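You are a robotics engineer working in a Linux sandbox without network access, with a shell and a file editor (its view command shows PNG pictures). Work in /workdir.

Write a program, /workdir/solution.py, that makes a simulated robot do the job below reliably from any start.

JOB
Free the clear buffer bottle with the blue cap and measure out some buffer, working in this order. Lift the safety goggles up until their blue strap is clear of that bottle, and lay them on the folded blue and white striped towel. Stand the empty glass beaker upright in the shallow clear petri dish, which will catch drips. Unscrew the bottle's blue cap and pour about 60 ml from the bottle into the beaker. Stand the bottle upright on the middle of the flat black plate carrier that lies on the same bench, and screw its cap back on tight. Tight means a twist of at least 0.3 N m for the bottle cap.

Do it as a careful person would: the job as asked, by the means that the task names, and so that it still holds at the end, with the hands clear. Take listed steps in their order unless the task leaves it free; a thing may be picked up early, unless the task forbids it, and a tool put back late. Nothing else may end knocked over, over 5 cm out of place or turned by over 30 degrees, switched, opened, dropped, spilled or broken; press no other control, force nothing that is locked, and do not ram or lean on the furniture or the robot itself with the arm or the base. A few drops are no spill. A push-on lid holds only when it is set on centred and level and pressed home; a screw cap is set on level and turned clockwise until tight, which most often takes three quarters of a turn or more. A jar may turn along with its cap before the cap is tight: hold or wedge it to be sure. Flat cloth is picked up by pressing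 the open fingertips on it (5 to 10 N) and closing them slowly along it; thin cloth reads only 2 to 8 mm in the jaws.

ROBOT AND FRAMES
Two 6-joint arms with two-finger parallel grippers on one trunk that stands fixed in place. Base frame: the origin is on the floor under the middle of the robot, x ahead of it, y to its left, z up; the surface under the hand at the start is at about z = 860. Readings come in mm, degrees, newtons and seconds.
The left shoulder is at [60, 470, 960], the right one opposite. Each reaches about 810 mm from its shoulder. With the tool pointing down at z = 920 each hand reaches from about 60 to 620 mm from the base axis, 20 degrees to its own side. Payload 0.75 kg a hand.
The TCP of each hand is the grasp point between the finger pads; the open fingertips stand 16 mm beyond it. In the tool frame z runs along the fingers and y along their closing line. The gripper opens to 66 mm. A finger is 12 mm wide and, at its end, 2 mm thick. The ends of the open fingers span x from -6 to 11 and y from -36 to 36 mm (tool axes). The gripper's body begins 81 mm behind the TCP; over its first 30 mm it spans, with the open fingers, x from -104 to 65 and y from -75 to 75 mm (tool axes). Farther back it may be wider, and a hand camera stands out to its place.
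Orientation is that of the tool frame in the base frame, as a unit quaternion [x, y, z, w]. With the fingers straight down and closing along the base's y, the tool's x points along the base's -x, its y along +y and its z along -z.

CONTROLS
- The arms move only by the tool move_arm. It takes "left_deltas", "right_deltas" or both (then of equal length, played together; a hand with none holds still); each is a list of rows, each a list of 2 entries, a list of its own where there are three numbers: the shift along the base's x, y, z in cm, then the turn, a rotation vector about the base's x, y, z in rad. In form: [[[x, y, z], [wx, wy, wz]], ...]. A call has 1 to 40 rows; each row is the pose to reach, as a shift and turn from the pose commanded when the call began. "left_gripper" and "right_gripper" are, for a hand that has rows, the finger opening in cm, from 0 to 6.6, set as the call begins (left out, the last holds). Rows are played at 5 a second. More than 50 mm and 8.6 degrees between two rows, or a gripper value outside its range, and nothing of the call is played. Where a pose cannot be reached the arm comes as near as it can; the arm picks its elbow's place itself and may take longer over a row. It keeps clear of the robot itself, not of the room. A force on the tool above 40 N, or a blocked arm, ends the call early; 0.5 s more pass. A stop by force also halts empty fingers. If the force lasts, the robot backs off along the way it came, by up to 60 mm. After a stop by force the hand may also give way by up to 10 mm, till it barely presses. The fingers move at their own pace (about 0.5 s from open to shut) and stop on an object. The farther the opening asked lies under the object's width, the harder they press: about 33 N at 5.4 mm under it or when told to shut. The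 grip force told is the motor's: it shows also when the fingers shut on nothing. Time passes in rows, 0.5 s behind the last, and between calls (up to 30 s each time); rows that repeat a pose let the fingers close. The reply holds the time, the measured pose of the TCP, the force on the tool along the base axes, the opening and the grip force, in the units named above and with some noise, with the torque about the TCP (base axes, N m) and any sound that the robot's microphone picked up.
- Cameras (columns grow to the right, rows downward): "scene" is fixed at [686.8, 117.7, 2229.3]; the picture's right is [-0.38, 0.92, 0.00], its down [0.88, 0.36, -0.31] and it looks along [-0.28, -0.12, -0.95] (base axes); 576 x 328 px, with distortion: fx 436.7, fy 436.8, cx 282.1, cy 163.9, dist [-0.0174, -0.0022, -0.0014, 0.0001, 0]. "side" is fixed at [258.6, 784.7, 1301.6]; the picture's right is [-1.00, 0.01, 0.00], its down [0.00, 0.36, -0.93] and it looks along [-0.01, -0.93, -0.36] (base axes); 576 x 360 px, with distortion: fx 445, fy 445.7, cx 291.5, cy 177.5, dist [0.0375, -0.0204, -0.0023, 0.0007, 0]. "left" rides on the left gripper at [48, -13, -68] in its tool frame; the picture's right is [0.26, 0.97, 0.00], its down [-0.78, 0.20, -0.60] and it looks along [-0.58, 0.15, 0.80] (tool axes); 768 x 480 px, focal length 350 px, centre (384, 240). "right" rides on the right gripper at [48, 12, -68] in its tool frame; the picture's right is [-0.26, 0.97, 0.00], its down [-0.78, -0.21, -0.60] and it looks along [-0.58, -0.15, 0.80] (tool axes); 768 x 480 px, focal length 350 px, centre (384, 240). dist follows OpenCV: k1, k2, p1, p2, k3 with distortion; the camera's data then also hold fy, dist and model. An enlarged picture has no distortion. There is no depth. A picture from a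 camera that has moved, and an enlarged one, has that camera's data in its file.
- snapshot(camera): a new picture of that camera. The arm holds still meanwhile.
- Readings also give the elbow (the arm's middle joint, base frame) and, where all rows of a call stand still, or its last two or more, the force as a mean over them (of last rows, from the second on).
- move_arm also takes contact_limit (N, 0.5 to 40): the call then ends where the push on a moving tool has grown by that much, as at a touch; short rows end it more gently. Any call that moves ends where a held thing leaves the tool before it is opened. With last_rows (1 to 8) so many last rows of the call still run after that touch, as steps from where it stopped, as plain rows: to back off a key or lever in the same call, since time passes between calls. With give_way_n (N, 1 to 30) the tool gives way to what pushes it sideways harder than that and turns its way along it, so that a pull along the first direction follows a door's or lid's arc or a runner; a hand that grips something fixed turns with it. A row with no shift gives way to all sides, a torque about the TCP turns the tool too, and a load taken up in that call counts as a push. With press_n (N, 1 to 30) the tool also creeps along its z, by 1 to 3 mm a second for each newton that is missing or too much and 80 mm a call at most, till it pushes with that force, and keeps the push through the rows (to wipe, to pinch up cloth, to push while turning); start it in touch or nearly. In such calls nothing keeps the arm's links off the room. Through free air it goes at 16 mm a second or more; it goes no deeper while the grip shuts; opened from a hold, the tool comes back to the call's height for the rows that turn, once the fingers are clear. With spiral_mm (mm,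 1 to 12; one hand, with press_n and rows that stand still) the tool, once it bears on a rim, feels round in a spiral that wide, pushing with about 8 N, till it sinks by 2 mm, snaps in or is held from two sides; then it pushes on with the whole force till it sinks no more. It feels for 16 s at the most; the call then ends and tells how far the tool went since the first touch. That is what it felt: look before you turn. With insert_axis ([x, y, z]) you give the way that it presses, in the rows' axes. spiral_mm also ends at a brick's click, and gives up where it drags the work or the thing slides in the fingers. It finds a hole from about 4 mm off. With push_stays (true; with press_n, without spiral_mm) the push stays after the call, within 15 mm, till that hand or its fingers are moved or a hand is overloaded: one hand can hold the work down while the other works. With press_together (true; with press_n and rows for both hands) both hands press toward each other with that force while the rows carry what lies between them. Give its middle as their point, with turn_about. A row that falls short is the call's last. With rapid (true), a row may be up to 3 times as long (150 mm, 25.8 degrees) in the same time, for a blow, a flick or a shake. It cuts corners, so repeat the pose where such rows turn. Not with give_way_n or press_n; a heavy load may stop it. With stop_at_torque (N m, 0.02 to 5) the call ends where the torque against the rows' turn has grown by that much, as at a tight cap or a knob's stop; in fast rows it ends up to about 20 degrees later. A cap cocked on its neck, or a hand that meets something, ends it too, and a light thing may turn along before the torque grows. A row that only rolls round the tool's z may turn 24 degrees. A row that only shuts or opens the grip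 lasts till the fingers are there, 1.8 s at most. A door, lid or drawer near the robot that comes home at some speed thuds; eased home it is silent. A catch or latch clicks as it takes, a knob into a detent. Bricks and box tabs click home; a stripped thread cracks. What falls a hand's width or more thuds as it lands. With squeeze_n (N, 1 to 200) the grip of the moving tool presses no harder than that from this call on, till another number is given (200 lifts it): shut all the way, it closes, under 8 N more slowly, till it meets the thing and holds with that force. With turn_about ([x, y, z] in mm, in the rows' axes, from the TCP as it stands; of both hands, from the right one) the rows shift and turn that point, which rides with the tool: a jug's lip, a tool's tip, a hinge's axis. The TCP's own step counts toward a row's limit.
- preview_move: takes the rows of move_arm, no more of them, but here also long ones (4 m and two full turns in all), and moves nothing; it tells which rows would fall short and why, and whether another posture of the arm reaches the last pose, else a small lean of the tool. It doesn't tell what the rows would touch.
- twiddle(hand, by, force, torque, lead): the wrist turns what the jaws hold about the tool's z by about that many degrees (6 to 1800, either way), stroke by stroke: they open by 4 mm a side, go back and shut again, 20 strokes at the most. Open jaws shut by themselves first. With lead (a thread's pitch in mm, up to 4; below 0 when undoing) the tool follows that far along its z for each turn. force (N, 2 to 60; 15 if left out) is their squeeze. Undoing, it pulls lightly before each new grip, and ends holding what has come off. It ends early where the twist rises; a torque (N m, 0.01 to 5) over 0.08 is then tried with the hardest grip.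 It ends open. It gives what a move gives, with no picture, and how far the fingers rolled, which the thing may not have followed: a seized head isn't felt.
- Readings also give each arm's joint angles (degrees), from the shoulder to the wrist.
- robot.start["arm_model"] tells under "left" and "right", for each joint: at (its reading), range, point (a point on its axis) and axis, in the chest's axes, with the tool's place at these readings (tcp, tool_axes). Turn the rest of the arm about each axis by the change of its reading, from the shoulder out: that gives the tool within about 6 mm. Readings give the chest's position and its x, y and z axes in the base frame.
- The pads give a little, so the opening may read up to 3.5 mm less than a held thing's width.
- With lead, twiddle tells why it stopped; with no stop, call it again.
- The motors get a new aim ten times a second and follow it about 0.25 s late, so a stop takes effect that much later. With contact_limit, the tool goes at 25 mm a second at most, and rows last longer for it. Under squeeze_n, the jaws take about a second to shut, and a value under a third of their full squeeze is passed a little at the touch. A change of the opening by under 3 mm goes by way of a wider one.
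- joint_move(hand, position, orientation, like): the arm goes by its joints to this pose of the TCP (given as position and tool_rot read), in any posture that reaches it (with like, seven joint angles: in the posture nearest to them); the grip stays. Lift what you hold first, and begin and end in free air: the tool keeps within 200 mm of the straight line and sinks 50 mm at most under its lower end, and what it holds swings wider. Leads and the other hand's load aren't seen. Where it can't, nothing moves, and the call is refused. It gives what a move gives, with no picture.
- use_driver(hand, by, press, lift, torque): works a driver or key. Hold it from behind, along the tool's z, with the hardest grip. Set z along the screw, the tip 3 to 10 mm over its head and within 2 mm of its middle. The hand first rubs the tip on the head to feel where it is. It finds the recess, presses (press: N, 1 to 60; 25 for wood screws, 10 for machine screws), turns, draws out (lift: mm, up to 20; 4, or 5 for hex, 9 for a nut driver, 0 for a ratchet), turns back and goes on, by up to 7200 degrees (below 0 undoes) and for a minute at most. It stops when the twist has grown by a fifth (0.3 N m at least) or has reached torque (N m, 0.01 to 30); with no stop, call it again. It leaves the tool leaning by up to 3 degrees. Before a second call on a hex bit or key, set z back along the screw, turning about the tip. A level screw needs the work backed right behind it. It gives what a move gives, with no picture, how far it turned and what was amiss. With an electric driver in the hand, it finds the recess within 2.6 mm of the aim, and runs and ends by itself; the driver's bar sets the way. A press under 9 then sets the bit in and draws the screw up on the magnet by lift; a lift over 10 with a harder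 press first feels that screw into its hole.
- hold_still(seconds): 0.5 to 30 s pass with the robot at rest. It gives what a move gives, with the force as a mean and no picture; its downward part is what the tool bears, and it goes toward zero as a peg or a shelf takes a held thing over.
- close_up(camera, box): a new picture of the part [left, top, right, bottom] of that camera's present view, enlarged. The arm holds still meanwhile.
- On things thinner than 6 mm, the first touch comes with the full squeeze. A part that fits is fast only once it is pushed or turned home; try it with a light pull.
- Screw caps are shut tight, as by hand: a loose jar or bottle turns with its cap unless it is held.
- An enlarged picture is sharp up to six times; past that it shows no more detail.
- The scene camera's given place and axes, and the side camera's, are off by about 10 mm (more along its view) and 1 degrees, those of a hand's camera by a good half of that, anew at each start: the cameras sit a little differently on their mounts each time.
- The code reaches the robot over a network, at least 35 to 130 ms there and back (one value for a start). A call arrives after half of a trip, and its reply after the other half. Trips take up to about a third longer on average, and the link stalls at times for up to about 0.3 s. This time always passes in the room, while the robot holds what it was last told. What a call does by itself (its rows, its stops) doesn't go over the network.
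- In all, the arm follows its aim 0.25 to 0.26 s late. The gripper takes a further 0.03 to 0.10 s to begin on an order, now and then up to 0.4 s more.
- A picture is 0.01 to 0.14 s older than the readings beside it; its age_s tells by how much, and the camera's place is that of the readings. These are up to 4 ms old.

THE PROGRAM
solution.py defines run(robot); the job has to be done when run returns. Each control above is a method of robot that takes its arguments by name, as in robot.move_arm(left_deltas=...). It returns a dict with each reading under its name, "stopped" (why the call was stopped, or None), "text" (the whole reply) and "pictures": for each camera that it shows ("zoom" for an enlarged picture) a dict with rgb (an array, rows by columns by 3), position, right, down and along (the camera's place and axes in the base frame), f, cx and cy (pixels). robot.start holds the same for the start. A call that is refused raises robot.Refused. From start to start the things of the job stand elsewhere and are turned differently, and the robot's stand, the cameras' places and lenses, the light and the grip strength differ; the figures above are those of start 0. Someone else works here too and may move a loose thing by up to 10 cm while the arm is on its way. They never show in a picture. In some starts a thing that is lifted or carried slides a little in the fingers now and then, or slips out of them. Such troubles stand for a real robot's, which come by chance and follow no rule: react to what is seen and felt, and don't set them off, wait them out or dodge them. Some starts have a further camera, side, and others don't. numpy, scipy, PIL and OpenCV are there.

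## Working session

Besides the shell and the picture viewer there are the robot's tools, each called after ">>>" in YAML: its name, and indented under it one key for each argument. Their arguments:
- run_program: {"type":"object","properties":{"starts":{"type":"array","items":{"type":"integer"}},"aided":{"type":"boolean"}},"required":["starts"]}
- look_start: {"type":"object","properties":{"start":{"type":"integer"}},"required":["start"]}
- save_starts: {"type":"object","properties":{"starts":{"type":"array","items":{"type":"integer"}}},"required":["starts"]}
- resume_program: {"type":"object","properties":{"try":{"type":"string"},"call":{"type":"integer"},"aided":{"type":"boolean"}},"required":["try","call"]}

Start 0 reads:
time: 0.0
left_position: [278.4, 219.8, 1161.9]
left_tool_rot: [0.0, 1.0, 0.004, -0.003]
left_force: [0.0, -0.4, 1.2]
left_torque: [0.06, 0.05, 0.02]
left_finger_gap: 66.1
left_finger_force: 0.1
left_joint angles: [49.0, -1.6, 0.0, 72.1, 0.0, 110.1, 48.9]
left_elbow: [95.5, 428.7, 1259.8]
right_position: [300.6, -469.8, 1158.4]
right_tool_rot: [0.0, 1.0, 0.0, -0.004]
right_force: [-0.5, 0.3, 0.3]
right_torque: [0.02, 0.01, -0.07]
right_finger_gap: 65.8
right_finger_force: 0.1
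right_joint angles: [0.0, -19.2, 0.0, 90.7, 0.0, 108.9, -0.1]
right_elbow: [15.3, -470.0, 1265.8]
chest position: [0.1, -0.0, 960.1]
chest axes: [[1.0, 0.0, 0.0], [0.0, 1.0, 0.0], [0.0, 0.0, 1.0]]
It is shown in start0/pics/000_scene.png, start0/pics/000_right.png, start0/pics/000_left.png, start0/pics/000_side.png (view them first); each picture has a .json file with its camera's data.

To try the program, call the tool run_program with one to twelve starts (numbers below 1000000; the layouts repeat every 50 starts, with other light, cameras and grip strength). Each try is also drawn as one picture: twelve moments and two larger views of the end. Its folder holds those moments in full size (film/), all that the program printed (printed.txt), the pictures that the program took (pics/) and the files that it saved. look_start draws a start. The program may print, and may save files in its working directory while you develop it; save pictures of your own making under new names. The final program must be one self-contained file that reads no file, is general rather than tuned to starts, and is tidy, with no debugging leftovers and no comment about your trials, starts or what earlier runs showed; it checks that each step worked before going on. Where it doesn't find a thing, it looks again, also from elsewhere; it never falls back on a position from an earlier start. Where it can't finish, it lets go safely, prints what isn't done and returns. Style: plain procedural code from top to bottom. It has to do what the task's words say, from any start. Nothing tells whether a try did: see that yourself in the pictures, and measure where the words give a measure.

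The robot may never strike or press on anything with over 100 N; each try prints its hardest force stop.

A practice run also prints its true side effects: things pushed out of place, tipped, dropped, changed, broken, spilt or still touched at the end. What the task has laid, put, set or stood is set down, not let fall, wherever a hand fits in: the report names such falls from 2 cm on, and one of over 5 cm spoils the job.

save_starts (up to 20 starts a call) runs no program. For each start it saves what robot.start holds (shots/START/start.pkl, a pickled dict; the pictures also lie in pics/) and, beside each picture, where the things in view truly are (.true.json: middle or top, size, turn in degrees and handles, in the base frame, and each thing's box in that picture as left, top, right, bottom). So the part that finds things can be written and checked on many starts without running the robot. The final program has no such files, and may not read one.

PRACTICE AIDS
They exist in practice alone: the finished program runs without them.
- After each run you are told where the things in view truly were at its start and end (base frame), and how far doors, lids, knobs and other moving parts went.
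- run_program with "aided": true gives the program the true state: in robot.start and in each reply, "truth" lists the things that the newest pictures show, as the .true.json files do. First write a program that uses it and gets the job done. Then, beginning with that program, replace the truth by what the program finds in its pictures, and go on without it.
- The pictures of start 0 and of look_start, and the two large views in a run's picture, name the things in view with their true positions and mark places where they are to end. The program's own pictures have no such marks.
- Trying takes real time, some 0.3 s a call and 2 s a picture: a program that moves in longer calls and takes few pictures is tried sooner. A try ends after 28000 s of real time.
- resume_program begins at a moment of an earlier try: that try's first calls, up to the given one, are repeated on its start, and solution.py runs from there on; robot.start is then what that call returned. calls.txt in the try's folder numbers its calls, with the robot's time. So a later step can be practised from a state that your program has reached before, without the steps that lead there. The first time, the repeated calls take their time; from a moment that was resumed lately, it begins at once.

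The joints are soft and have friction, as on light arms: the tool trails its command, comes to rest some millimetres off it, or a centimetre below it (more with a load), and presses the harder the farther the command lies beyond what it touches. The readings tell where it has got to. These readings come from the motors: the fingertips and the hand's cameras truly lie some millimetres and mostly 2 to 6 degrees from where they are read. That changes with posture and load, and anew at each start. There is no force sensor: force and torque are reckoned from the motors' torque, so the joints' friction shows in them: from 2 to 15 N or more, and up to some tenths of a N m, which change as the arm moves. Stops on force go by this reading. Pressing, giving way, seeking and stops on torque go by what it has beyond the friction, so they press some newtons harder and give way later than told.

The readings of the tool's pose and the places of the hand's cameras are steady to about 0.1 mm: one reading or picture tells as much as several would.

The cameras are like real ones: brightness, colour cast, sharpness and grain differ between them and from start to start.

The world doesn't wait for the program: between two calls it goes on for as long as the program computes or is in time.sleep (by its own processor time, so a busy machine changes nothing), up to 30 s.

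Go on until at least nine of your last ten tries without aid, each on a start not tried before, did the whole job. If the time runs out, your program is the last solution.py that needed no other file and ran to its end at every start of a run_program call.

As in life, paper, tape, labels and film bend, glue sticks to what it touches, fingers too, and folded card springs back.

```bash
cd /workdir; ls -laR . | head -50; cat start0/pics/*.json; nproc; free -g; python3 -c "import cv2, scipy, numpy; print(cv2.__version__, scipy.__version__, numpy.__version__)"; pip list 2>/dev/null
```

```text
.:
total 16
drwxr-xr-x  4 agent agent 4096 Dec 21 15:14 .
drwxr-xr-x 22 root  root  4096 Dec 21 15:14 ..
drwxr-xr-x  2 agent agent 4096 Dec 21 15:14 pics
drwxr-xr-x  3 agent agent 4096 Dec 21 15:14 start0

./pics:
total 8
drwxr-xr-x 2 agent agent 4096 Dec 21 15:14 .
drwxr-xr-x 4 agent agent 4096 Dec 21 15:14 ..

./start0:
total 12
drwxr-xr-x 3 agent agent 4096 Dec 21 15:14 .
drwxr-xr-x 4 agent agent 4096 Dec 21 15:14 ..
drwxr-xr-x 2 agent agent 4096 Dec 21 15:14 pics

./start0/pics:
total 1452
drwxr-xr-x 2 agent agent   4096 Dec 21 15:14 .
drwxr-xr-x 3 agent agent   4096 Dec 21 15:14 ..
-rw-r--r-- 1 agent agent    196 Jan  1  1970 000_left.json
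-rw-r--r-- 1 agent agent 465586 Jan  1  1970 000_left.png
-rw-r--r-- 1 agent agent    199 Jan  1  1970 000_right.json
-rw-r--r-- 1 agent agent 432437 Jan  1  1970 000_right.png
-rw-r--r-- 1 agent agent    275 Jan  1  1970 000_scene.json
-rw-r--r-- 1 agent agent 267923 Jan  1  1970 000_scene.png
-rw-r--r-- 1 agent agent    272 Jan  1  1970 000_side.json
-rw-r--r-- 1 agent agent 289876 Jan  1  1970 000_side.png
{"position": [230.6, 207.3, 1231.3], "right": [-0.2552, 0.9668, 0.0092], "down": [0.7789, 0.1999, 0.5945], "along": [0.5729, 0.1588, -0.8041], "f": 349.8, "cx": 384.0, "cy": 240.0, "age_s": 0.028}{"position": [253.4, -456.8, 1225.8], "right": [0.2554, 0.9668, -0.0003], "down": [0.7794, -0.2056, 0.5918], "along": [0.5722, -0.1514, -0.8061], "f": 349.8, "cx": 384.0, "cy": 240.0, "age_s": 0.032}{"position": [686.8, 117.7, 2229.3], "right": [-0.3824, 0.924, 0.0], "down": [0.8791, 0.3638, -0.3079], "along": [-0.2845, -0.1178, -0.9514], "f": 436.7, "cx": 282.1, "cy": 163.9, "fy": 436.8, "dist": [-0.0174, -0.0022, -0.0014, 0.0001, 0], "model": "radial", "age_s": 0.086}{"position": [258.6, 784.7, 1301.6], "right": [-1.0, 0.0078, 0.0], "down": [0.0028, 0.3622, -0.9321], "along": [-0.0072, -0.9321, -0.3623], "f": 445.0, "cx": 291.5, "cy": 177.5, "fy": 445.7, "dist": [0.0375, -0.0204, -0.0023, 0.0007, 0], "model": "radial", "age_s": 0.042}2
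               total        used        free      shared  buff/cache   available
Mem:               3           0           3           0           0           3
Swap:              0           0           0
4.12.0 1.16.1 2.3.5
```

View /workdir/start0/pics/000_scene.png

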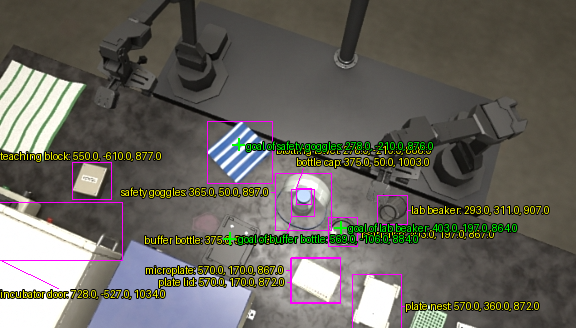

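View /workdir/start0/pics/000_side.png

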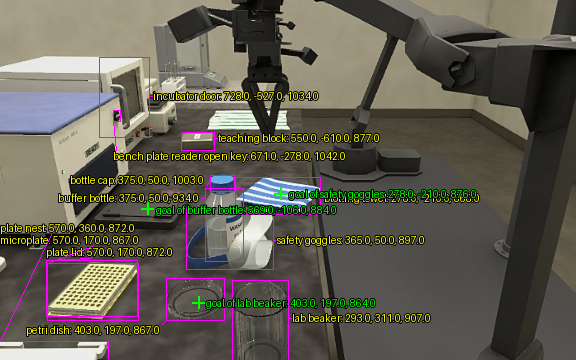

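View /workdir/start0/pics/000_left.png

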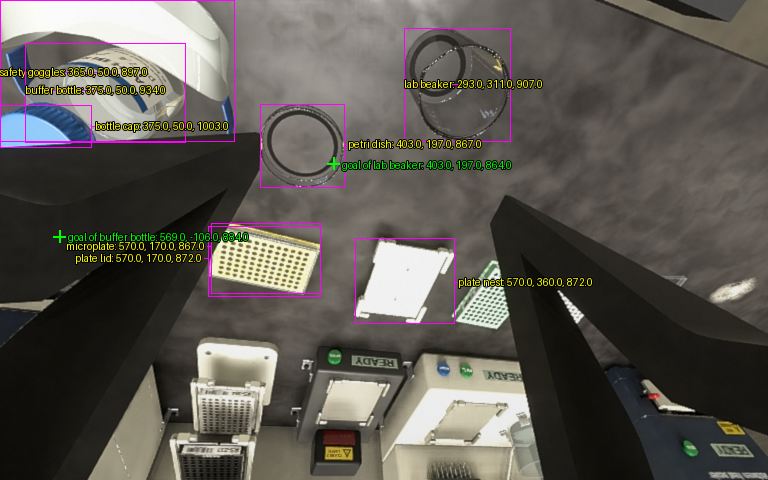

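View /workdir/start0/pics/000_right.png

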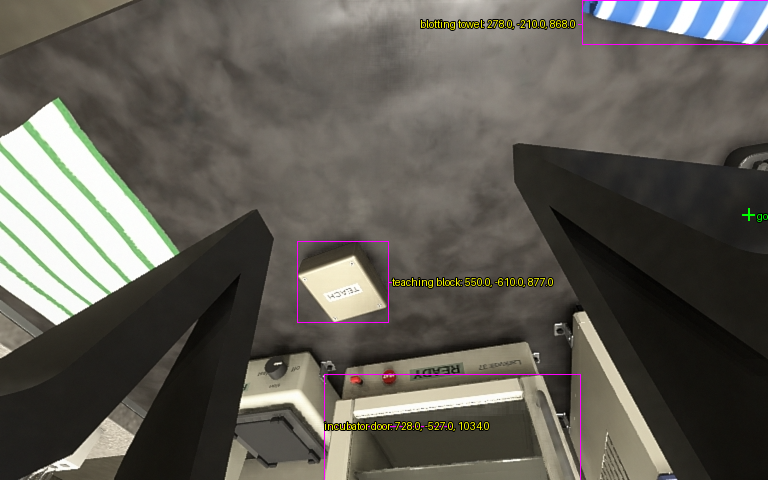

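>>> save_starts:
  starts: [0,1,2,3,4,5,6,7,8,9,10,11,12,13,14,15,16,17,18,19]

```text
shots/0: start.pkl, pics/000_scene.true.json, pics/000_right.true.json, pics/000_left.true.json, pics/000_side.true.json
shots/1: start.pkl, pics/000_scene.true.json, pics/000_right.true.json, pics/000_left.true.json, pics/000_side.true.json
shots/2: start.pkl, pics/000_scene.true.json, pics/000_right.true.json, pics/000_left.true.json, pics/000_side.true.json
shots/3: start.pkl, pics/000_scene.true.json, pics/000_right.true.json, pics/000_left.true.json, pics/000_side.true.json
shots/4: start.pkl, pics/000_scene.true.json, pics/000_right.true.json, pics/000_left.true.json, pics/000_side.true.json
shots/5: start.pkl, pics/000_scene.true.json, pics/000_right.true.json, pics/000_left.true.json, pics/000_side.true.json
shots/6: start.pkl, pics/000_scene.true.json, pics/000_right.true.json, pics/000_left.true.json, pics/000_side.true.json
shots/7: start.pkl, pics/000_scene.true.json, pics/000_right.true.json, pics/000_left.true.json, pics/000_side.true.json
shots/8: start.pkl, pics/000_scene.true.json, pics/000_right.true.json, pics/000_left.true.json, pics/000_side.true.json
shots/9: start.pkl, pics/000_scene.true.json, pics/000_right.true.json, pics/000_left.true.json, pics/000_side.true.json
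shots/10: start.pkl, pics/000_scene.true.json, pics/000_right.true.json, pics/000_left.true.json, pics/000_side.true.json
shots/11: start.pkl, pics/000_scene.true.json, pics/000_right.true.json, pics/000_left.true.json, pics/000_side.true.json
shots/12: start.pkl, pics/000_scene.true.json, pics/000_right.true.json, pics/000_left.true.json, pics/000_side.true.json
shots/13: start.pkl, pics/000_scene.true.json, pics/000_right.true.json, pics/000_left.true.json, pics/000_side.true.json
shots/14: start.pkl, pics/000_scene.true.json, pics/000_right.true.json, pics/000_left.true.json, pics/000_side.true.json
shots/15: start.pkl, pics/000_scene.true.json, pics/000_right.true.json, pics/000_left.true.json, pics/000_side.true.json
shots/16: start.pkl, pics/000_scene.true.json, pics/000_right.true.json, pics/000_left.true.json, pics/000_side.true.json
shots/17: start.pkl, pics/000_scene.true.json, pics/000_right.true.json, pics/000_left.true.json, pics/000_side.true.json
shots/18: start.pkl, pics/000_scene.true.json, pics/000_right.true.json, pics/000_left.true.json, pics/000_side.true.json
shots/19: start.pkl, pics/000_scene.true.json, pics/000_right.true.json, pics/000_left.true.json, pics/000_side.true.json
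```

```bash
cd /workdir; ls shots/0 shots/0/pics; cat shots/0/pics/000_scene.true.json; echo; cat shots/0/pics/000_side.true.json; python3 -c "
import pickle
s=pickle.load(open('shots/0/start.pkl','rb'))
for k,v in s.items():
    if k=='pictures':
        for c,p in v.items(): print(c,{a:(b if a!='rgb' else b.shape) for a,b in p.items()})
    else: print(k,':',v)
"
```

```text
shots/0:
pics
start.pkl

shots/0/pics:
000_left.json
000_left.png
000_left.true.json
000_right.json
000_right.png
000_right.true.json
000_scene.json
000_scene.png
000_scene.true.json
000_side.json
000_side.png
000_side.true.json
{"time_s": 0.0, "things": [{"name": "safety goggles", "centre": [365.0, 50.0, 897.0], "size": [164.0, 159.0, 76.0], "yaw": -90.0, "tilt": 1, "foot_top_z": [859.0, 936.0], "box": [275, 173, 331, 230]}, {"name": "blotting towel", "top": [278.0, -210.0, 876.0], "size": [150.0, 156.0], "yaw": 66.0}, {"name": "lab beaker", "centre": [293.0, 311.0, 907.0], "size": [75.0, 71.0, 95.0], "yaw": 79.0, "tilt": 0, "foot_top_z": [860.0, 955.0], "box": [377, 195, 407, 224]}, {"name": "petri dish", "top": [403.0, 197.0, 864.0], "size": [61.0, 61.0], "yaw": 78.0}, {"name": "buffer bottle", "centre": [375.0, 50.0, 934.0], "size": [66.0, 66.0, 148.0], "yaw": -90.0, "tilt": 0, "foot_top_z": [860.0, 1008.0], "box": [291, 189, 314, 216]}, {"name": "bench carrier", "top": [569.0, -106.0, 884.0], "size": [89.0, 131.0], "yaw": -94.0}, {"name": "bottle cap", "centre": [375.0, 50.0, 1003.0], "size": [42.0, 42.0, 16.0], "yaw": -90.0, "tilt": 0, "foot_top_z": [995.0, 1011.0], "box": [296, 188, 311, 204]}, {"name": "petri dish", "centre": [403.0, 197.0, 867.0], "size": [88.0, 88.0, 14.0], "yaw": 78.0, "tilt": 0, "foot_top_z": [860.0, 874.0], "box": [328, 217, 357, 246]}, {"name": "blotting towel", "centre":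 [278.0, -210.0, 868.0], "size": [158.0, 164.0, 17.0], "yaw": 66.0, "tilt": 0, "foot_top_z": [860.0, 877.0], "box": [207, 121, 272, 183]}, {"name": "teaching block", "centre": [550.0, -610.0, 877.0], "size": [86.0, 100.0, 34.0], "yaw": -82.0, "tilt": 0, "foot_top_z": [860.0, 894.0], "box": [72, 162, 111, 199]}, {"name": "plate lid", "centre": [570.0, 170.0, 872.0], "size": [86.0, 128.0, 9.0], "yaw": -6.0, "tilt": 0, "foot_top_z": [867.0, 876.0], "box": [291, 257, 340, 302]}, {"name": "microplate", "centre": [570.0, 170.0, 867.0], "size": [86.0, 128.0, 14.0], "yaw": -6.0, "tilt": 0, "foot_top_z": [860.0, 874.0], "box": [290, 258, 340, 303]}, {"name": "plate nest", "centre": [570.0, 360.0, 872.0], "size": [104.0, 146.0, 24.0], "yaw": -90.0, "tilt": 0, "foot_top_z": [860.0, 884.0], "box": [352, 274, 401, 333]}, {"name": "bench plate reader open key", "centre": [671.0, -278.0, 1042.0], "handles": [[668.0, -278.0, 1042.0]], "moves": "slides", "axis": [1.0, 0.0, 0.0], "now": -0.0, "shut_open": [0.0, 3.0]}, {"name": "incubator door", "centre": [728.0, -527.0, 1034.0], "handles": [[688.0, -395.0, 1035.0]], "moves": "turns", "axis": [0.0, 0.0, 1.0], "pivot": [720.0, -680.0, 860.0], "now": 0.0, "shut_open": [0.0, 115.0], "box": [-6, 202, 122, 260]}]}
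{"time_s": 0.0, "things": [{"name": "safety goggles", "centre": [365.0, 50.0, 897.0], "size": [164.0, 159.0, 76.0], "yaw": -90.0, "tilt": 1, "foot_top_z": [859.0, 936.0], "box": [186, 207, 273, 269]}, {"name": "blotting towel", "top": [278.0, -210.0, 876.0], "size": [150.0, 156.0], "yaw": 66.0}, {"name": "lab beaker", "centre": [293.0, 311.0, 907.0], "size": [75.0, 71.0, 95.0], "yaw": 79.0, "tilt": 0, "foot_top_z": [860.0, 955.0], "box": [232, 280, 288, 361]}, {"name": "petri dish", "top": [403.0, 197.0, 864.0], "size": [61.0, 61.0], "yaw": 78.0}, {"name": "buffer bottle", "centre": [375.0, 50.0, 934.0], "size": [66.0, 66.0, 148.0], "yaw": -90.0, "tilt": 0, "foot_top_z": [860.0, 1008.0], "box": [205, 188, 243, 261]}, {"name": "bench carrier", "top": [569.0, -106.0, 884.0], "size": [89.0, 131.0], "yaw": -94.0}, {"name": "bottle cap", "centre": [375.0, 50.0, 1003.0], "size": [42.0, 42.0, 16.0], "yaw": -90.0, "tilt": 0, "foot_top_z": [995.0, 1011.0], "box": [210, 175, 234, 191]}, {"name": "petri dish", "centre": [403.0, 197.0, 867.0], "size": [88.0, 88.0, 14.0], "yaw": 78.0, "tilt": 0, "foot_top_z": [860.0, 874.0], "box": [166, 278, 224, 320]}, {"name": "blotting towel", "centre": [278.0, -210.0, 868.0], "size": [158.0, 164.0, 17.0], "yaw": 66.0, "tilt": 0, "foot_top_z": [860.0, 877.0], "box": [235, 177, 320, 214]}, {"name": "teaching block", "centre": [550.0, -610.0, 877.0], "size": [86.0, 100.0, 34.0], "yaw": -82.0, "tilt": 0, "foot_top_z": [860.0, 894.0], "box": [181, 132, 214, 150]}, {"name": "plate lid", "centre": [570.0, 170.0, 872.0], "size": [86.0, 128.0, 9.0], "yaw": -6.0, "tilt": 0, "foot_top_z": [867.0, 876.0], "box": [46, 260, 137, 316]}, {"name": "microplate", "centre": [570.0, 170.0, 867.0], "size": [86.0, 128.0, 14.0], "yaw": -6.0, "tilt": 0, "foot_top_z": [860.0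, 874.0], "box": [47, 263, 138, 320]}, {"name": "plate nest", "centre": [570.0, 360.0, 872.0], "size": [104.0, 146.0, 24.0], "yaw": -90.0, "tilt": 0, "foot_top_z": [860.0, 884.0], "box": [-6, 341, 108, 363]}, {"name": "bench plate reader open key", "centre": [671.0, -278.0, 1042.0], "handles": [[668.0, -278.0, 1042.0]], "moves": "slides", "axis": [1.0, 0.0, 0.0], "now": -0.0, "shut_open": [0.0, 3.0], "box": [113, 110, 120, 121]}, {"name": "incubator door", "centre": [728.0, -527.0, 1034.0], "handles": [[688.0, -395.0, 1035.0]], "moves": "turns", "axis": [0.0, 0.0, 1.0], "pivot": [720.0, -680.0, 860.0], "now": 0.0, "shut_open": [0.0, 115.0], "box": [99, 57, 149, 137]}]}stopped : None
text : time: 0.0
left_position: [278.4, 219.8, 1161.9]
left_tool_rot: [0.0, 1.0, 0.004, -0.003]
left_force: [0.0, -0.4, 1.2]
left_torque: [0.06, 0.05, 0.02]
left_finger_gap: 66.1
left_finger_force: 0.1
left_joint angles: [49.0, -1.6, 0.0, 72.1, 0.0, 110.1, 48.9]
left_elbow: [95.5, 428.7, 1259.8]
right_position: [300.6, -469.8, 1158.4]
right_tool_rot: [0.0, 1.0, 0.0, -0.004]
right_force: [-0.5, 0.3, 0.3]
right_torque: [0.02, 0.01, -0.07]
right_finger_gap: 65.8
right_finger_force: 0.1
right_joint angles: [0.0, -19.2, 0.0, 90.7, 0.0, 108.9, -0.1]
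right_elbow: [15.3, -470.0, 1265.8]
chest position: [0.1, -0.0, 960.1]
chest axes: [[1.0, 0.0, 0.0], [0.0, 1.0, 0.0], [0.0, 0.0, 1.0]]
time : 0.0
left_position : [278.4, 219.8, 1161.9]
left_tool_rot : [0.0, 1.0, 0.004, -0.003]
left_force : [0.0, -0.4, 1.2]
left_torque : [0.06, 0.05, 0.02]
left_finger_gap : 66.1
left_finger_force : 0.1
left_joint angles : [49.0, -1.6, 0.0, 72.1, 0.0, 110.1, 48.9]
left_elbow : [95.5, 428.7, 1259.8]
right_position : [300.6, -469.8, 1158.4]
right_tool_rot : [0.0, 1.0, 0.0, -0.004]
right_force : [-0.5, 0.3, 0.3]
right_torque : [0.02, 0.01, -0.07]
right_finger_gap : 65.8
right_finger_force : 0.1
right_joint angles : [0.0, -19.2, 0.0, 90.7, 0.0, 108.9, -0.1]
right_elbow : [15.3, -470.0, 1265.8]
chest position : [0.1, -0.0, 960.1]
chest axes : [[1.0, 0.0, 0.0], [0.0, 1.0, 0.0], [0.0, 0.0, 1.0]]
scene {'position': array([ 686.8,  117.7, 2229.3]), 'right': array([-0.3824,  0.924 ,  0.    ]), 'down': array([ 0.8791,  0.3638, -0.3079]), 'along': array([-0.2845, -0.1178, -0.9514]), 'f': 436.7, 'cx': 282.1, 'cy': 163.9, 'fy': 436.8, 'dist': array([-0.0174, -0.0022, -0.0014,  0.0001,  0.    ]), 'model': 'radial', 'age_s': 0.086, 'rgb': (328, 576, 3)}
right {'position': array([ 253.4, -456.8, 1225.8]), 'right': array([ 2.554e-01,  9.668e-01, -3.000e-04]), 'down': array([ 0.7794, -0.2056,  0.5918]), 'along': array([ 0.5722, -0.1514, -0.8061]), 'f': 349.8, 'cx': 384.0, 'cy': 240.0, 'age_s': 0.032, 'rgb': (480, 768, 3)}
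left {'position': array([ 230.6,  207.3, 1231.3]), 'right': array([-0.2552,  0.9668,  0.0092]), 'down': array([0.7789, 0.1999, 0.5945]), 'along': array([ 0.5729,  0.1588, -0.8041]), 'f': 349.8, 'cx': 384.0, 'cy': 240.0, 'age_s': 0.028, 'rgb': (480, 768, 3)}
side {'position': array([ 258.6,  784.7, 1301.6]), 'right': array([-1.    ,  0.0078,  0.    ]), 'down': array([ 0.0028,  0.3622, -0.9321]), 'along': array([-0.0072, -0.9321, -0.3623]), 'f': 445.0, 'cx': 291.5, 'cy': 177.5, 'fy': 445.7, 'dist': array([ 0.0375, -0.0204, -0.0023,  0.0007,  0.    ]), 'model': 'radial', 'age_s': 0.042, 'rgb': (360, 576, 3)}
arm_model : {'left': {'at': [48.96, -1.58, 0.01, 72.07, -0.02, 110.07, 48.87], 'range': [[-175.0, 175.0], [-104.0, 70.0], [0.0, 0.0], [2.0, 178.0], [-175.0, 175.0], [-105.0, 126.0], [-175.0, 175.0]], 'point': [[60.0, 470.0, -48.0], [60.0, 470.0, 0.0], [60.0, 470.0, 0.0], [93.7, 431.3, 301.5], [217.4, 289.1, 368.3], [279.3, 218.0, 401.7], [278.7, 218.8, 297.0]], 'axis': [[0.0, 0.0, -1.0], [0.7543, 0.6565, 0.0], [0.0, 0.0, 0.0], [0.7543, 0.6565, 0.0], [-0.6189, 0.711, -0.3339], [0.7542, 0.6566, 0.0004], [0.0062, -0.0077, 1.0]], 'slides': [False, False, False, False, False, False, False], 'tcp': [278.2, 219.6, 202.0], 'tool_axes': [[-1.0, 0.0007, 0.0054], [0.0007, 1.0, 0.0077], [-0.0054, 0.0077, -1.0]]}, 'right': {'at': [0.0, -19.2, 0.0, 90.68, 0.04, 108.94, -0.07], 'range': [[-175.0, 175.0], [-104.0, 70.0], [0.0, 0.0], [2.0, 178.0], [-175.0, 175.0], [-105.0, 126.0], [-175.0, 175.0]], 'point': [[60.0, -470.0, -48.1], [60.0, -470.0, 0.0], [60.0, -470.0, 0.0], [17.6, -470.0, 302.9], [207.2, -470.0, 366.4], [302.1, -470.0, 398.2], [301.3, -469.9, 293.4]], 'axis': [[0.0, 0.0, 1.0], [0.0001, 1.0, 0.0], [0.0, 0.0, 0.0], [0.0001, 1.0, 0.0], [0.9482, -0.0001, 0.3176], [-0.0001, 1.0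, 0.0007], [-0.0074, 0.0007, -1.0]], 'slides': [False, False, False, False, False, False, False], 'tcp': [300.7, -469.9, 198.4], 'tool_axes': [[-1.0, -0.0005, 0.0066], [-0.0005, 1.0, 0.0007], [-0.0066, 0.0007, -1.0]]}}
```

>>> save_starts:
  starts: [20,21,22,23,24,25,26,27,28,29,30,31,32,33,34,35,36,37,38,39]

```text
shots/20: start.pkl, pics/000_scene.true.json, pics/000_right.true.json, pics/000_left.true.json, pics/000_side.true.json
shots/21: start.pkl, pics/000_scene.true.json, pics/000_right.true.json, pics/000_left.true.json, pics/000_side.true.json
shots/22: start.pkl, pics/000_scene.true.json, pics/000_right.true.json, pics/000_left.true.json, pics/000_side.true.json
shots/23: start.pkl, pics/000_scene.true.json, pics/000_right.true.json, pics/000_left.true.json, pics/000_side.true.json
shots/24: start.pkl, pics/000_scene.true.json, pics/000_right.true.json, pics/000_left.true.json, pics/000_side.true.json
shots/25: start.pkl, pics/000_scene.true.json, pics/000_right.true.json, pics/000_left.true.json, pics/000_side.true.json
shots/26: start.pkl, pics/000_scene.true.json, pics/000_right.true.json, pics/000_left.true.json, pics/000_side.true.json
shots/27: start.pkl, pics/000_scene.true.json, pics/000_right.true.json, pics/000_left.true.json, pics/000_side.true.json
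shots/28: start.pkl, pics/000_scene.true.json, pics/000_right.true.json, pics/000_left.true.json, pics/000_side.true.json
shots/29: start.pkl, pics/000_scene.true.json, pics/000_right.true.json, pics/000_left.true.json, pics/000_side.true.json
shots/30: start.pkl, pics/000_scene.true.json, pics/000_right.true.json, pics/000_left.true.json, pics/000_side.true.json
shots/31: start.pkl, pics/000_scene.true.json, pics/000_right.true.json, pics/000_left.true.json, pics/000_side.true.json
shots/32: start.pkl, pics/000_scene.true.json, pics/000_right.true.json, pics/000_left.true.json, pics/000_side.true.json
shots/33: start.pkl, pics/000_scene.true.json, pics/000_right.true.json, pics/000_left.true.json, pics/000_side.true.json
shots/34: start.pkl, pics/000_scene.true.json, pics/000_right.true.json, pics/000_left.true.json, pics/000_side.true.json
shots/35: start.pkl, pics/000_scene.true.json, pics/000_right.true.json, pics/000_left.true.json, pics/000_side.true.json
shots/36: start.pkl, pics/000_scene.true.json, pics/000_right.true.json, pics/000_left.true.json, pics/000_side.true.json
shots/37: start.pkl, pics/000_scene.true.json, pics/000_right.true.json, pics/000_left.true.json, pics/000_side.true.json
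shots/38: start.pkl, pics/000_scene.true.json, pics/000_right.true.json, pics/000_left.true.json, pics/000_side.true.json
shots/39: start.pkl, pics/000_scene.true.json, pics/000_right.true.json, pics/000_left.true.json, pics/000_side.true.json
```

```bash
cd /workdir; mkdir -p dev; cat > dev/summ.py <<'E'
import pickle,json,glob,os
import numpy as np
for s in sorted(int(x) for x in os.listdir('shots')):
    st=pickle.load(open(f'shots/{s}/start.pkl','rb'))
    T={}
    for f in glob.glob(f'shots/{s}/pics/*.true.json'):
        for t in json.load(open(f))['things']:
            if 'centre' in t or t['name']=='bench carrier': T[t['name']]=t
    def g(n):
        t=T.get(n)
        if not t: return 'NONE'
        c=t.get('centre',t.get('top'))
        return '%4d %4d %4d y%4d'%(*c,t['yaw'])
    print(s,'side' in st['pictures'],'| gog',g('safety goggles'),'| bot',g('buffer bottle'),'| tow',g('blotting towel'),'| bk',g('lab beaker'),'| dish',g('petri dish'),'| car',g('bench carrier'))
print()
for s in sorted(int(x) for x in os.listdir('shots')):
    st=pickle.load(open(f'shots/{s}/start.pkl','rb'))
    T={}
    for f in glob.glob(f'shots/{s}/pics/*.true.json'):
        for t in json.load(open(f))['things']:
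            if 'centre' in t or t['name']=='bench carrier': T[t['name']]=t
    print(s,[T[n]['size'] if n in T else None for n in ['safety goggles','buffer bottle','bottle cap','blotting towel','lab beaker','petri dish','bench carrier']],st['left_position'],st['right_position'],st['pictures']['scene']['position'], st['pictures']['scene']['rgb'].shape)
E
python3 dev/summ.py
```

```text
0 True | gog  365   50  897 y -90 | bot  375   50  934 y -90 | tow  278 -210  868 y  66 | bk  293  311  907 y  79 | dish  403  197  867 y  78 | car  569 -106  884 y -94
1 True | gog  365  100  897 y -90 | bot  375  100  934 y -90 | tow  309 -239  868 y-144 | bk  286  252  907 y 100 | dish  423  307  867 y -27 | car  586   -4  884 y -87
2 True | gog  365   50  897 y -90 | bot  375   50  934 y -90 | tow  285 -250  868 y-109 | bk  292  248  907 y-101 | dish  429  298  867 y  71 | car  555  -46  884 y -68
3 True | gog  415  100  897 y -90 | bot  425  100  934 y -90 | tow  331 -142  868 y -63 | bk  336  398  907 y  91 | dish  465  401  867 y 111 | car  575  -98  884 y-157
4 True | gog  465   50  897 y -90 | bot  475   50  934 y -90 | tow  422 -187  868 y -13 | bk  401  260  907 y-168 | dish  533  255  867 y  11 | car  628 -216  884 y-109
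5 True | gog  365   50  897 y -90 | bot  375   50  934 y -90 | tow  343 -152  868 y  87 | bk  263  245  907 y 165 | dish  384  271  867 y 120 | car  597 -204  884 y   3
6 True | gog  365   50  897 y -90 | bot  375   50  934 y -90 | tow  282 -201  868 y -76 | bk  323  333  907 y  80 | dish  407  211  867 y  55 | car  582  -52  884 y 122
7 True | gog  365   50  897 y -90 | bot  375   50  934 y -90 | tow  273 -268  868 y  20 | bk  303  319  907 y-168 | dish  457  217  867 y-170 | car  512 -244  884 y 153
8 True | gog  365   50  897 y -90 | bot  375   50  934 y -90 | tow  333 -191  868 y -12 | bk  343  349  907 y  89 | dish  446  233  867 y  89 | car  570 -138  884 y  90
9 True | gog  415    0  897 y -90 | bot  425    0  934 y -90 | tow  375 -200  868 y -90 | bk  324  280  907 y-136 | dish  477  162  867 y  45 | car  553 -239  884 y  -3
10 True | gog  365  -50  897 y -90 | bot  375  -50  934 y -90 | tow  299 -309  868 y -92 | bk  296  232  907 y  20 | dish  414  167  867 y 168 | car  572 -246  884 y 111
11 True | gog  365   50  897 y -90 | bot  375   50  934 y -90 | tow  273 -197  868 y 108 | bk  240  218  907 y -49 | dish  404  237  867 y 151 | car  567  -35  884 y -89
12 True | gog  365  -50  897 y -90 | bot  375  -50  934 y -90 | tow  318 -363  868 y 162 | bk  397  233  907 y  11 | dish  447  107  867 y -12 | car  527 -115  884 y   8
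13 True | gog  415   50  897 y -90 | bot  425   50  934 y -90 | tow  333 -186  868 y 145 | bk  311  289  907 y  98 | dish  461  241  867 y-103 | car  597 -203  884 y -66
14 True | gog  365    0  897 y -90 | bot  375    0  934 y -90 | tow  302 -199  868 y -12 | bk  248  211  907 y  -8 | dish  384  286  867 y -80 | car  530 -221  884 y  57
15 True | gog  415    0  897 y -90 | bot  425    0  934 y -90 | tow  340 -245  868 y-163 | bk  345  154  907 y  59 | dish  435  300  867 y -98 | car  590 -176  884 y-164
16 True | gog  365   50  897 y -90 | bot  375   50  934 y -90 | tow  318 -215  868 y -54 | bk  236  312  907 y-111 | dish  432  335  867 y  86 | car  522 -247  884 y  10
17 True | gog  365    0  897 y -90 | bot  375    0  934 y -90 | tow  287 -191  868 y   9 | bk  259  258  907 y 166 | dish  408  209  867 y   7 | car  563 -108  884 y -65
18 True | gog  365   50  897 y -90 | bot  375   50  934 y -90 | tow  281 -234  868 y  96 | bk  329  368  907 y 140 | dish  418  245  867 y  14 | car  539 -132  884 y 104
19 True | gog  365   50  897 y -90 | bot  375   50  934 y -90 | tow  323 -230  868 y   2 | bk  282  295  907 y 141 | dish  410  216  867 y -95 | car  535 -173  884 y-147
20 True | gog  415   50  897 y -90 | bot  425   50  934 y -90 | tow  366 -236  868 y-174 | bk  400  357  907 y  81 | dish  443  209  867 y-130 | car  616 -125  884 y-123
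21 True | gog  415    0  897 y -90 | bot  425    0  934 y -90 | tow  338 -222  868 y-157 | bk  313  203  907 y-155 | dish  466  233  867 y  36 | car  571 -264  884 y 102
22 True | gog  415 -100  897 y -90 | bot  425 -100  934 y -90 | tow  366 -398  868 y  55 | bk  343  169  907 y  93 | dish  485  106  867 y  -3 | car  595 -315  884 y 151
23 True | gog  365   50  897 y -90 | bot  375   50  934 y -90 | tow  264 -213  868 y 174 | bk  282  317  907 y -71 | dish  426  291  867 y 180 | car  578  -49  884 y  79
24 True | gog  365   50  897 y -90 | bot  375   50  934 y -90 | tow  282 -234  868 y 159 | bk  269  278  907 y  79 | dish  421  289  867 y  24 | car  504 -145  884 y-173
25 True | gog  365   50  897 y -90 | bot  375   50  934 y -90 | tow  268 -263  868 y -89 | bk  276  284  907 y  -6 | dish  430  290  867 y-174 | car  571 -228  884 y -51
26 True | gog  415 -100  897 y -90 | bot  425 -100  934 y -90 | tow  327 -295  868 y-101 | bk  326  121  907 y -48 | dish  433  203  867 y -90 | car  610 -209  884 y-130
27 True | gog  365  100  897 y -90 | bot  375  100  934 y -90 | tow  322 -241  868 y-162 | bk  299  345  907 y  60 | dish  422  357  867 y -74 | car  555 -161  884 y 143
28 True | gog  465  -50  897 y -90 | bot  475  -50  934 y -90 | tow  402 -336  868 y -63 | bk  384  196  907 y  21 | dish  522  148  867 y -44 | car  640 -276  884 y 109
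29 True | gog  365  100  897 y -90 | bot  375  100  934 y -90 | tow  295  -85  868 y  88 | bk  322  380  907 y-108 | dish  447  277  867 y 115 | car  550 -178  884 y 129
30 True | gog  415    0  897 y -90 | bot  425    0  934 y -90 | tow  314 -297  868 y 179 | bk  280  214  907 y 180 | dish  470  286  867 y -25 | car  628  -75  884 y -67
31 True | gog  365    0  897 y -90 | bot  375    0  934 y -90 | tow  288 -245  868 y -31 | bk  305  218  907 y  95 | dish  444  160  867 y  33 | car  550 -191  884 y 104
32 True | gog  365   50  897 y -90 | bot  375   50  934 y -90 | tow  306 -267  868 y-149 | bk  277  241  907 y 137 | dish  399  258  867 y  67 | car  535  -99  884 y  17
33 True | gog  365   50  897 y -90 | bot  375   50  934 y -90 | tow  282 -188  868 y -54 | bk  370  315  907 y 122 | dish  421  206  867 y -90 | car  564 -118  884 y -81
34 True | gog  365   50  897 y -90 | bot  375   50  934 y -90 | tow  344 -229  868 y -33 | bk  256  246  907 y -50 | dish  447  208  867 y-157 | car  571  -17  884 y-147
35 True | gog  465  -50  897 y -90 | bot  475  -50  934 y -90 | tow  404 -312  868 y-140 | bk  388   94  907 y  -5 | dish  511  107  867 y  31 | car  653 -260  884 y-129
36 True | gog  415  100  897 y -90 | bot  425  100  934 y -90 | tow NONE | bk  326  297  907 y  22 | dish  477  345  867 y  -3 | car  599 -155  884 y -19
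37 True | gog  365  -50  897 y -90 | bot  375  -50  934 y -90 | tow  299 -285  868 y   3 | bk  254  224  907 y -77 | dish  411  125  867 y 127 | car  562 -310  884 y  -1
38 True | gog  365  100  897 y -90 | bot  375  100  934 y -90 | tow  327 -160  868 y 111 | bk  229  365  907 y 100 | dish  329  248  867 y   1 | car  569  -69  884 y -69
39 True | gog  365    0  897 y -90 | bot  375    0  934 y -90 | tow  275 -263  868 y -16 | bk  239  316  907 y 149 | dish  405  272  867 y 179 | car  529 -138  884 y-180

0 [[164.0, 159.0, 76.0], [66.0, 66.0, 148.0], [42.0, 42.0, 16.0], [158.0, 164.0, 17.0], [75.0, 71.0, 95.0], [88.0, 88.0, 14.0], [89.0, 131.0]] [278.4, 219.8, 1161.9] [300.6, -469.8, 1158.4] [ 686.8  117.7 2229.3] (328, 576, 3)
1 [[164.0, 159.0, 76.0], [66.0, 66.0, 148.0], [42.0, 42.0, 16.0], [158.0, 164.0, 17.0], [75.0, 71.0, 95.0], [88.0, 88.0, 14.0], [89.0, 131.0]] [272.4, 227.0, 1162.7] [300.3, -470.2, 1158.6] [ 191.9 -363.2 1879.1] (328, 576, 3)
2 [[164.0, 159.0, 76.0], [66.0, 66.0, 148.0], [42.0, 42.0, 16.0], [158.0, 164.0, 17.0], [75.0, 71.0, 95.0], [88.0, 88.0, 14.0], [89.0, 131.0]] [271.1, 228.7, 1162.1] [300.5, -470.1, 1158.4] [ 584.8 -109.9 1913.7] (328, 576, 3)
3 [[164.0, 159.0, 76.0], [66.0, 66.0, 148.0], [42.0, 42.0, 16.0], [158.0, 164.0, 17.0], [75.0, 71.0, 95.0], [88.0, 88.0, 14.0], [89.0, 131.0]] [293.6, 299.1, 1162.5] [300.4, -469.7, 1158.3] [ 668.2 -108.3 1942.9] (328, 576, 3)
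4 [[164.0, 159.0, 76.0], [66.0, 66.0, 148.0], [42.0, 42.0, 16.0], [158.0, 164.0, 17.0], [75.0, 71.0, 95.0], [88.0, 88.0, 14.0], [89.0, 131.0]] [307.1, 177.7, 1161.6] [300.3, -469.7, 1158.3] [ 530.1  -57.9 1918.7] (328, 576, 3)
5 [[164.0, 159.0, 76.0], [66.0, 66.0, 148.0], [42.0, 42.0, 16.0], [158.0, 164.0, 17.0], [75.0, 71.0, 95.0], [88.0, 88.0, 14.0], [89.0, 131.0]] [277.8, 220.0, 1162.2] [279.2, -79.9, 1160.2] [ 570.  -127.8 1916.5] (328, 576, 3)
6 [[164.0, 159.0, 76.0], [66.0, 66.0, 148.0], [42.0, 42.0, 16.0], [158.0, 164.0, 17.0], [75.0, 71.0, 95.0], [88.0, 88.0, 14.0], [89.0, 131.0]] [275.3, 223.4, 1162.4] [300.1, -470.5, 1158.8] [ 436.7   80.7 2282.9] (328, 576, 3)
7 [[164.0, 159.0, 76.0], [66.0, 66.0, 148.0], [42.0, 42.0, 16.0], [158.0, 164.0, 17.0], [75.0, 71.0, 95.0], [88.0, 88.0, 14.0], [89.0, 131.0]] [284.8, 211.1, 1161.8] [278.7, -81.8, 1160.9] [ 587.7   68.9 1902.1] (328, 576, 3)
8 [[164.0, 159.0, 76.0], [66.0, 66.0, 148.0], [42.0, 42.0, 16.0], [158.0, 164.0, 17.0], [75.0, 71.0, 95.0], [88.0, 88.0, 14.0], [89.0, 131.0]] [295.6, 196.2, 1162.3] [300.6, -470.1, 1158.5] [ 663.9 -150.3 1875.3] (328, 576, 3)
9 [[164.0, 159.0, 76.0], [66.0, 66.0, 148.0], [42.0, 42.0, 16.0], [158.0, 164.0, 17.0], [75.0, 71.0, 95.0], [88.0, 88.0, 14.0], [89.0, 131.0]] [301.8, 185.2, 1161.6] [272.9, -98.8, 1160.8] [ 574.5  128.1 1898.9] (328, 576, 3)
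10 [[164.0, 159.0, 76.0], [66.0, 66.0, 148.0], [42.0, 42.0, 16.0], [158.0, 164.0, 17.0], [75.0, 71.0, 95.0], [88.0, 88.0, 14.0], [89.0, 131.0]] [271.1, 104.5, 1161.2] [265.9, -115.7, 1161.4] [6.6580e+02 8.0000e-01 2.2368e+03] (328, 576, 3)
11 [[164.0, 159.0, 76.0], [66.0, 66.0, 148.0], [42.0, 42.0, 16.0], [158.0, 164.0, 17.0], [75.0, 71.0, 95.0], [88.0, 88.0, 14.0], [89.0, 131.0]] [291.7, 201.8, 1162.6] [300.9, -469.9, 1158.6] [ 241.4 -397.7 1864.7] (328, 576, 3)
12 [[164.0, 159.0, 76.0], [66.0, 66.0, 148.0], [42.0, 42.0, 16.0], [158.0, 164.0, 17.0], [75.0, 71.0, 95.0], [88.0, 88.0, 14.0], [89.0, 131.0]] [267.0, 114.4, 1161.9] [259.0, -130.7, 1161.3] [ 456.7 -151.9 1901.8] (328, 576, 3)
13 [[164.0, 159.0, 76.0], [66.0, 66.0, 148.0], [42.0, 42.0, 16.0], [158.0, 164.0, 17.0], [75.0, 71.0, 95.0], [88.0, 88.0, 14.0], [89.0, 131.0]] [286.9, 207.8, 1162.0] [300.6, -470.2, 1158.4] [ 571.1 -184.5 1915.7] (328, 576, 3)
14 [[164.0, 159.0, 76.0], [66.0, 66.0, 148.0], [42.0, 42.0, 16.0], [158.0, 164.0, 17.0], [75.0, 71.0, 95.0], [88.0, 88.0, 14.0], [89.0, 131.0]] [264.9, 119.4, 1160.9] [276.4, -88.1, 1161.3] [ 414.7  245.2 1927.4] (328, 576, 3)
15 [[164.0, 159.0, 76.0], [66.0, 66.0, 148.0], [42.0, 42.0, 16.0], [158.0, 164.0, 17.0], [75.0, 71.0, 95.0], [88.0, 88.0, 14.0], [89.0, 131.0]] [261.1, 127.5, 1161.4] [272.3, -100.0, 1161.5] [ 483.7  264.  1857.5] (328, 576, 3)
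16 [[164.0, 159.0, 76.0], [66.0, 66.0, 148.0], [42.0, 42.0, 16.0], [158.0, 164.0, 17.0], [75.0, 71.0, 95.0], [88.0, 88.0, 14.0], [89.0, 131.0]] [291.4, 201.9, 1162.0] [300.5, -469.6, 1158.1] [ 422.   256.4 1909.6] (328, 576, 3)
17 [[164.0, 159.0, 76.0], [66.0, 66.0, 148.0], [42.0, 42.0, 16.0], [158.0, 164.0, 17.0], [75.0, 71.0, 95.0], [88.0, 88.0, 14.0], [89.0, 131.0]] [256.9, 136.1, 1161.6] [274.0, -95.4, 1161.1] [ 377.2  343.5 2205.6] (328, 576, 3)
18 [[164.0, 159.0, 76.0], [66.0, 66.0, 148.0], [42.0, 42.0, 16.0], [158.0, 164.0, 17.0], [75.0, 71.0, 95.0], [88.0, 88.0, 14.0], [89.0, 131.0]] [294.3, 198.1, 1161.8] [300.6, -470.2, 1158.8] [ 642.  -172.8 1893.9] (328, 576, 3)
19 [[164.0, 159.0, 76.0], [66.0, 66.0, 148.0], [42.0, 42.0, 16.0], [158.0, 164.0, 17.0], [75.0, 71.0, 95.0], [88.0, 88.0, 14.0], [89.0, 131.0]] [254.8, 139.3, 1162.1] [300.2, -469.9, 1158.5] [ 568.1  -66.8 1897.6] (328, 576, 3)
20 [[164.0, 159.0, 76.0], [66.0, 66.0, 148.0], [42.0, 42.0, 16.0], [158.0, 164.0, 17.0], [75.0, 71.0, 95.0], [88.0, 88.0, 14.0], [89.0, 131.0]] [290.7, 203.3, 1162.1] [300.5, -470.3, 1158.3] [ 604.4  203.4 1901.6] (328, 576, 3)
21 [[164.0, 159.0, 76.0], [66.0, 66.0, 148.0], [42.0, 42.0, 16.0], [158.0, 164.0, 17.0], [75.0, 71.0, 95.0], [88.0, 88.0, 14.0], [89.0, 131.0]] [269.9, 108.7, 1160.9] [267.1, -113.3, 1161.5] [ 564.6  164.1 1902.5] (328, 576, 3)
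22 [[164.0, 159.0, 76.0], [66.0, 66.0, 148.0], [42.0, 42.0, 16.0], [158.0, 164.0, 17.0], [75.0, 71.0, 95.0], [88.0, 88.0, 14.0], [89.0, 131.0]] [276.4, 90.1, 1160.9] [254.6, -138.3, 1162.0] [ 581.3  132.4 1895.4] (328, 576, 3)
23 [[164.0, 159.0, 76.0], [66.0, 66.0, 148.0], [42.0, 42.0, 16.0], [158.0, 164.0, 17.0], [75.0, 71.0, 95.0], [88.0, 88.0, 14.0], [89.0, 131.0]] [266.9, 233.7, 1162.1] [300.1, -469.6, 1158.0] [ 495.3 -154.1 1921.5] (328, 576, 3)
24 [[164.0, 159.0, 76.0], [66.0, 66.0, 148.0], [42.0, 42.0, 16.0], [158.0, 164.0, 17.0], [75.0, 71.0, 95.0], [88.0, 88.0, 14.0], [89.0, 131.0]] [270.5, 228.6, 1162.7] [300.5, -470.1, 1158.0] [ 412.6 -179.8 1936.5] (328, 576, 3)
25 [[164.0, 159.0, 76.0], [66.0, 66.0, 148.0], [42.0, 42.0, 16.0], [158.0, 164.0, 17.0], [75.0, 71.0, 95.0], [88.0, 88.0, 14.0], [89.0, 131.0]] [309.5, 171.6, 1162.1] [300.6, -470.0, 1158.4] [ 439.7  196.  2266.7] (328, 576, 3)
26 [[164.0, 159.0, 76.0], [66.0, 66.0, 148.0], [42.0, 42.0, 16.0], [158.0, 164.0, 17.0], [75.0, 71.0, 95.0], [88.0, 88.0, 14.0], [89.0, 131.0]] [274.3, 95.6, 1161.2] [261.9, -125.2, 1161.9] [ 450.9 -149.4 1901.4] (328, 576, 3)
27 [[164.0, 159.0, 76.0], [66.0, 66.0, 148.0], [42.0, 42.0, 16.0], [158.0, 164.0, 17.0], [75.0, 71.0, 95.0], [88.0, 88.0, 14.0], [89.0, 131.0]] [279.1, 218.1, 1162.5] [300.7, -470.1, 1158.4] [ 691.3  -27.6 1904.5] (328, 576, 3)
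28 [[164.0, 159.0, 76.0], [66.0, 66.0, 148.0], [42.0, 42.0, 16.0], [158.0, 164.0, 17.0], [75.0, 71.0, 95.0], [88.0, 88.0, 14.0], [89.0, 131.0]] [273.4, 97.7, 1161.2] [255.2, -138.9, 1161.6] [ 512.8 -369.2 1883.4] (328, 576, 3)
29 [[164.0, 159.0, 76.0], [66.0, 66.0, 148.0], [42.0, 42.0, 16.0], [158.0, 164.0, 17.0], [75.0, 71.0, 95.0], [88.0, 88.0, 14.0], [89.0, 131.0]] [273.7, 225.8, 1162.3] [300.2, -469.9, 1158.4] [ 646.3 -177.6 1901. ] (328, 576, 3)
30 [[164.0, 159.0, 76.0], [66.0, 66.0, 148.0], [42.0, 42.0, 16.0], [158.0, 164.0, 17.0], [75.0, 71.0, 95.0], [88.0, 88.0, 14.0], [89.0, 131.0]] [256.4, 136.3, 1162.0] [300.4, -470.2, 1158.2] [ 472.2 -402.3 2245.6] (328, 576, 3)
31 [[164.0, 159.0, 76.0], [66.0, 66.0, 148.0], [42.0, 42.0, 16.0], [158.0, 164.0, 17.0], [75.0, 71.0, 95.0], [88.0, 88.0, 14.0], [89.0, 131.0]] [302.5, 184.5, 1162.7] [270.5, -104.9, 1161.6] [ 556.8 -231.1 1837.7] (328, 576, 3)
32 [[164.0, 159.0, 76.0], [66.0, 66.0, 148.0], [42.0, 42.0, 16.0], [158.0, 164.0, 17.0], [75.0, 71.0, 95.0], [88.0, 88.0, 14.0], [89.0, 131.0]] [280.1, 216.9, 1162.7] [300.7, -470.3, 1158.2] [ 565.1  -18.7 1888.4] (328, 576, 3)
33 [[164.0, 159.0, 76.0], [66.0, 66.0, 148.0], [42.0, 42.0, 16.0], [158.0, 164.0, 17.0], [75.0, 71.0, 95.0], [88.0, 88.0, 14.0], [89.0, 131.0]] [306.6, 177.7, 1162.0] [300.7, -470.1, 1158.4] [ 619.1 -111.6 1886.7] (328, 576, 3)
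34 [[164.0, 159.0, 76.0], [66.0, 66.0, 148.0], [42.0, 42.0, 16.0], [158.0, 164.0, 17.0], [75.0, 71.0, 95.0], [88.0, 88.0, 14.0], [89.0, 131.0]] [307.2, 177.5, 1161.9] [300.1, -470.4, 1158.5] [2.7680e+02 2.0000e-01 1.9256e+03] (328, 576, 3)
35 [[164.0, 159.0, 76.0], [66.0, 66.0, 148.0], [42.0, 42.0, 16.0], [158.0, 164.0, 17.0], [75.0, 71.0, 95.0], [88.0, 88.0, 14.0], [89.0, 131.0]] [269.1, 108.6, 1161.8] [257.5, -134.2, 1161.9] [ 583.7 -194.3 1882.6] (328, 576, 3)
36 [[164.0, 159.0, 76.0], [66.0, 66.0, 148.0], [42.0, 42.0, 16.0], None, [75.0, 71.0, 95.0], [88.0, 88.0, 14.0], [89.0, 131.0]] [279.0, 219.1, 1162.6] [300.4, -469.7, 1158.3] [ 670.8 -329.  2251.4] (328, 576, 3)
37 [[164.0, 159.0, 76.0], [66.0, 66.0, 148.0], [42.0, 42.0, 16.0], [158.0, 164.0, 17.0], [75.0, 71.0, 95.0], [88.0, 88.0, 14.0], [89.0, 131.0]] [273.8, 97.7, 1161.3] [305.2, -180.9, 1161.8] [ 491.1 -101.7 1951.5] (328, 576, 3)
38 [[164.0, 159.0, 76.0], [66.0, 66.0, 148.0], [42.0, 42.0, 16.0], [158.0, 164.0, 17.0], [75.0, 71.0, 95.0], [88.0, 88.0, 14.0], [89.0, 131.0]] [282.1, 309.5, 1163.2] [300.4, -470.2, 1158.3] [ 330.4 -102.8 1963.8] (328, 576, 3)
39 [[164.0, 159.0, 76.0], [66.0, 66.0, 148.0], [42.0, 42.0, 16.0], [158.0, 164.0, 17.0], [75.0, 71.0, 95.0], [88.0, 88.0, 14.0], [89.0, 131.0]] [281.8, 215.3, 1162.6] [300.4, -470.1, 1158.3] [ 275.9 -116.  1944.9] (328, 576, 3)
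```

```bash
cd /workdir; cat > dev/mont.py <<'E'
import sys,cv2,numpy as np
def montage(files,out,cols=3,scale=1.0,labels=None):
    ims=[cv2.imread(f) if isinstance(f,str) else f for f in files]
    h=max(i.shape[0] for i in ims); w=max(i.shape[1] for i in ims)
    rows=(len(ims)+cols-1)//cols
    M=np.zeros((rows*h,cols*w,3),np.uint8)
    for k,i in enumerate(ims):
        i=i.copy()
        if labels: cv2.putText(i,str(labels[k]),(5,18),0,0.6,(0,255,255),2)
        M[k//cols*h:k//cols*h+i.shape[0],k%cols*w:k%cols*w+i.shape[1]]=i
    if scale!=1: M=cv2.resize(M,None,fx=scale,fy=scale,interpolation=cv2.INTER_AREA if scale<1 else cv2.INTER_CUBIC)
    cv2.imwrite(out,M)
if __name__=='__main__':
    out=sys.argv[1]; cols=int(sys.argv[2]); sc=float(sys.argv[3]); fs=sys.argv[4:]
    montage(fs,out,cols,sc,[f.split('/')[-3]+'/'+f.split('/')[-1][:-4] if f.count('/')>=2 else f for f in fs])
E
python3 dev/mont.py pics/m1.png 3 1 $(for i in 0 1 2 3 4 5 6 7 8 9 10 11; do echo shots/$i/pics/000_scene.png; done); python3 dev/mont.py pics/m2.png 3 1 $(for i in 0 1 2 3 4 5 6 7 8 9 10 11; do echo shots/$i/pics/000_side.png; done)
```

```text
(no output)
```

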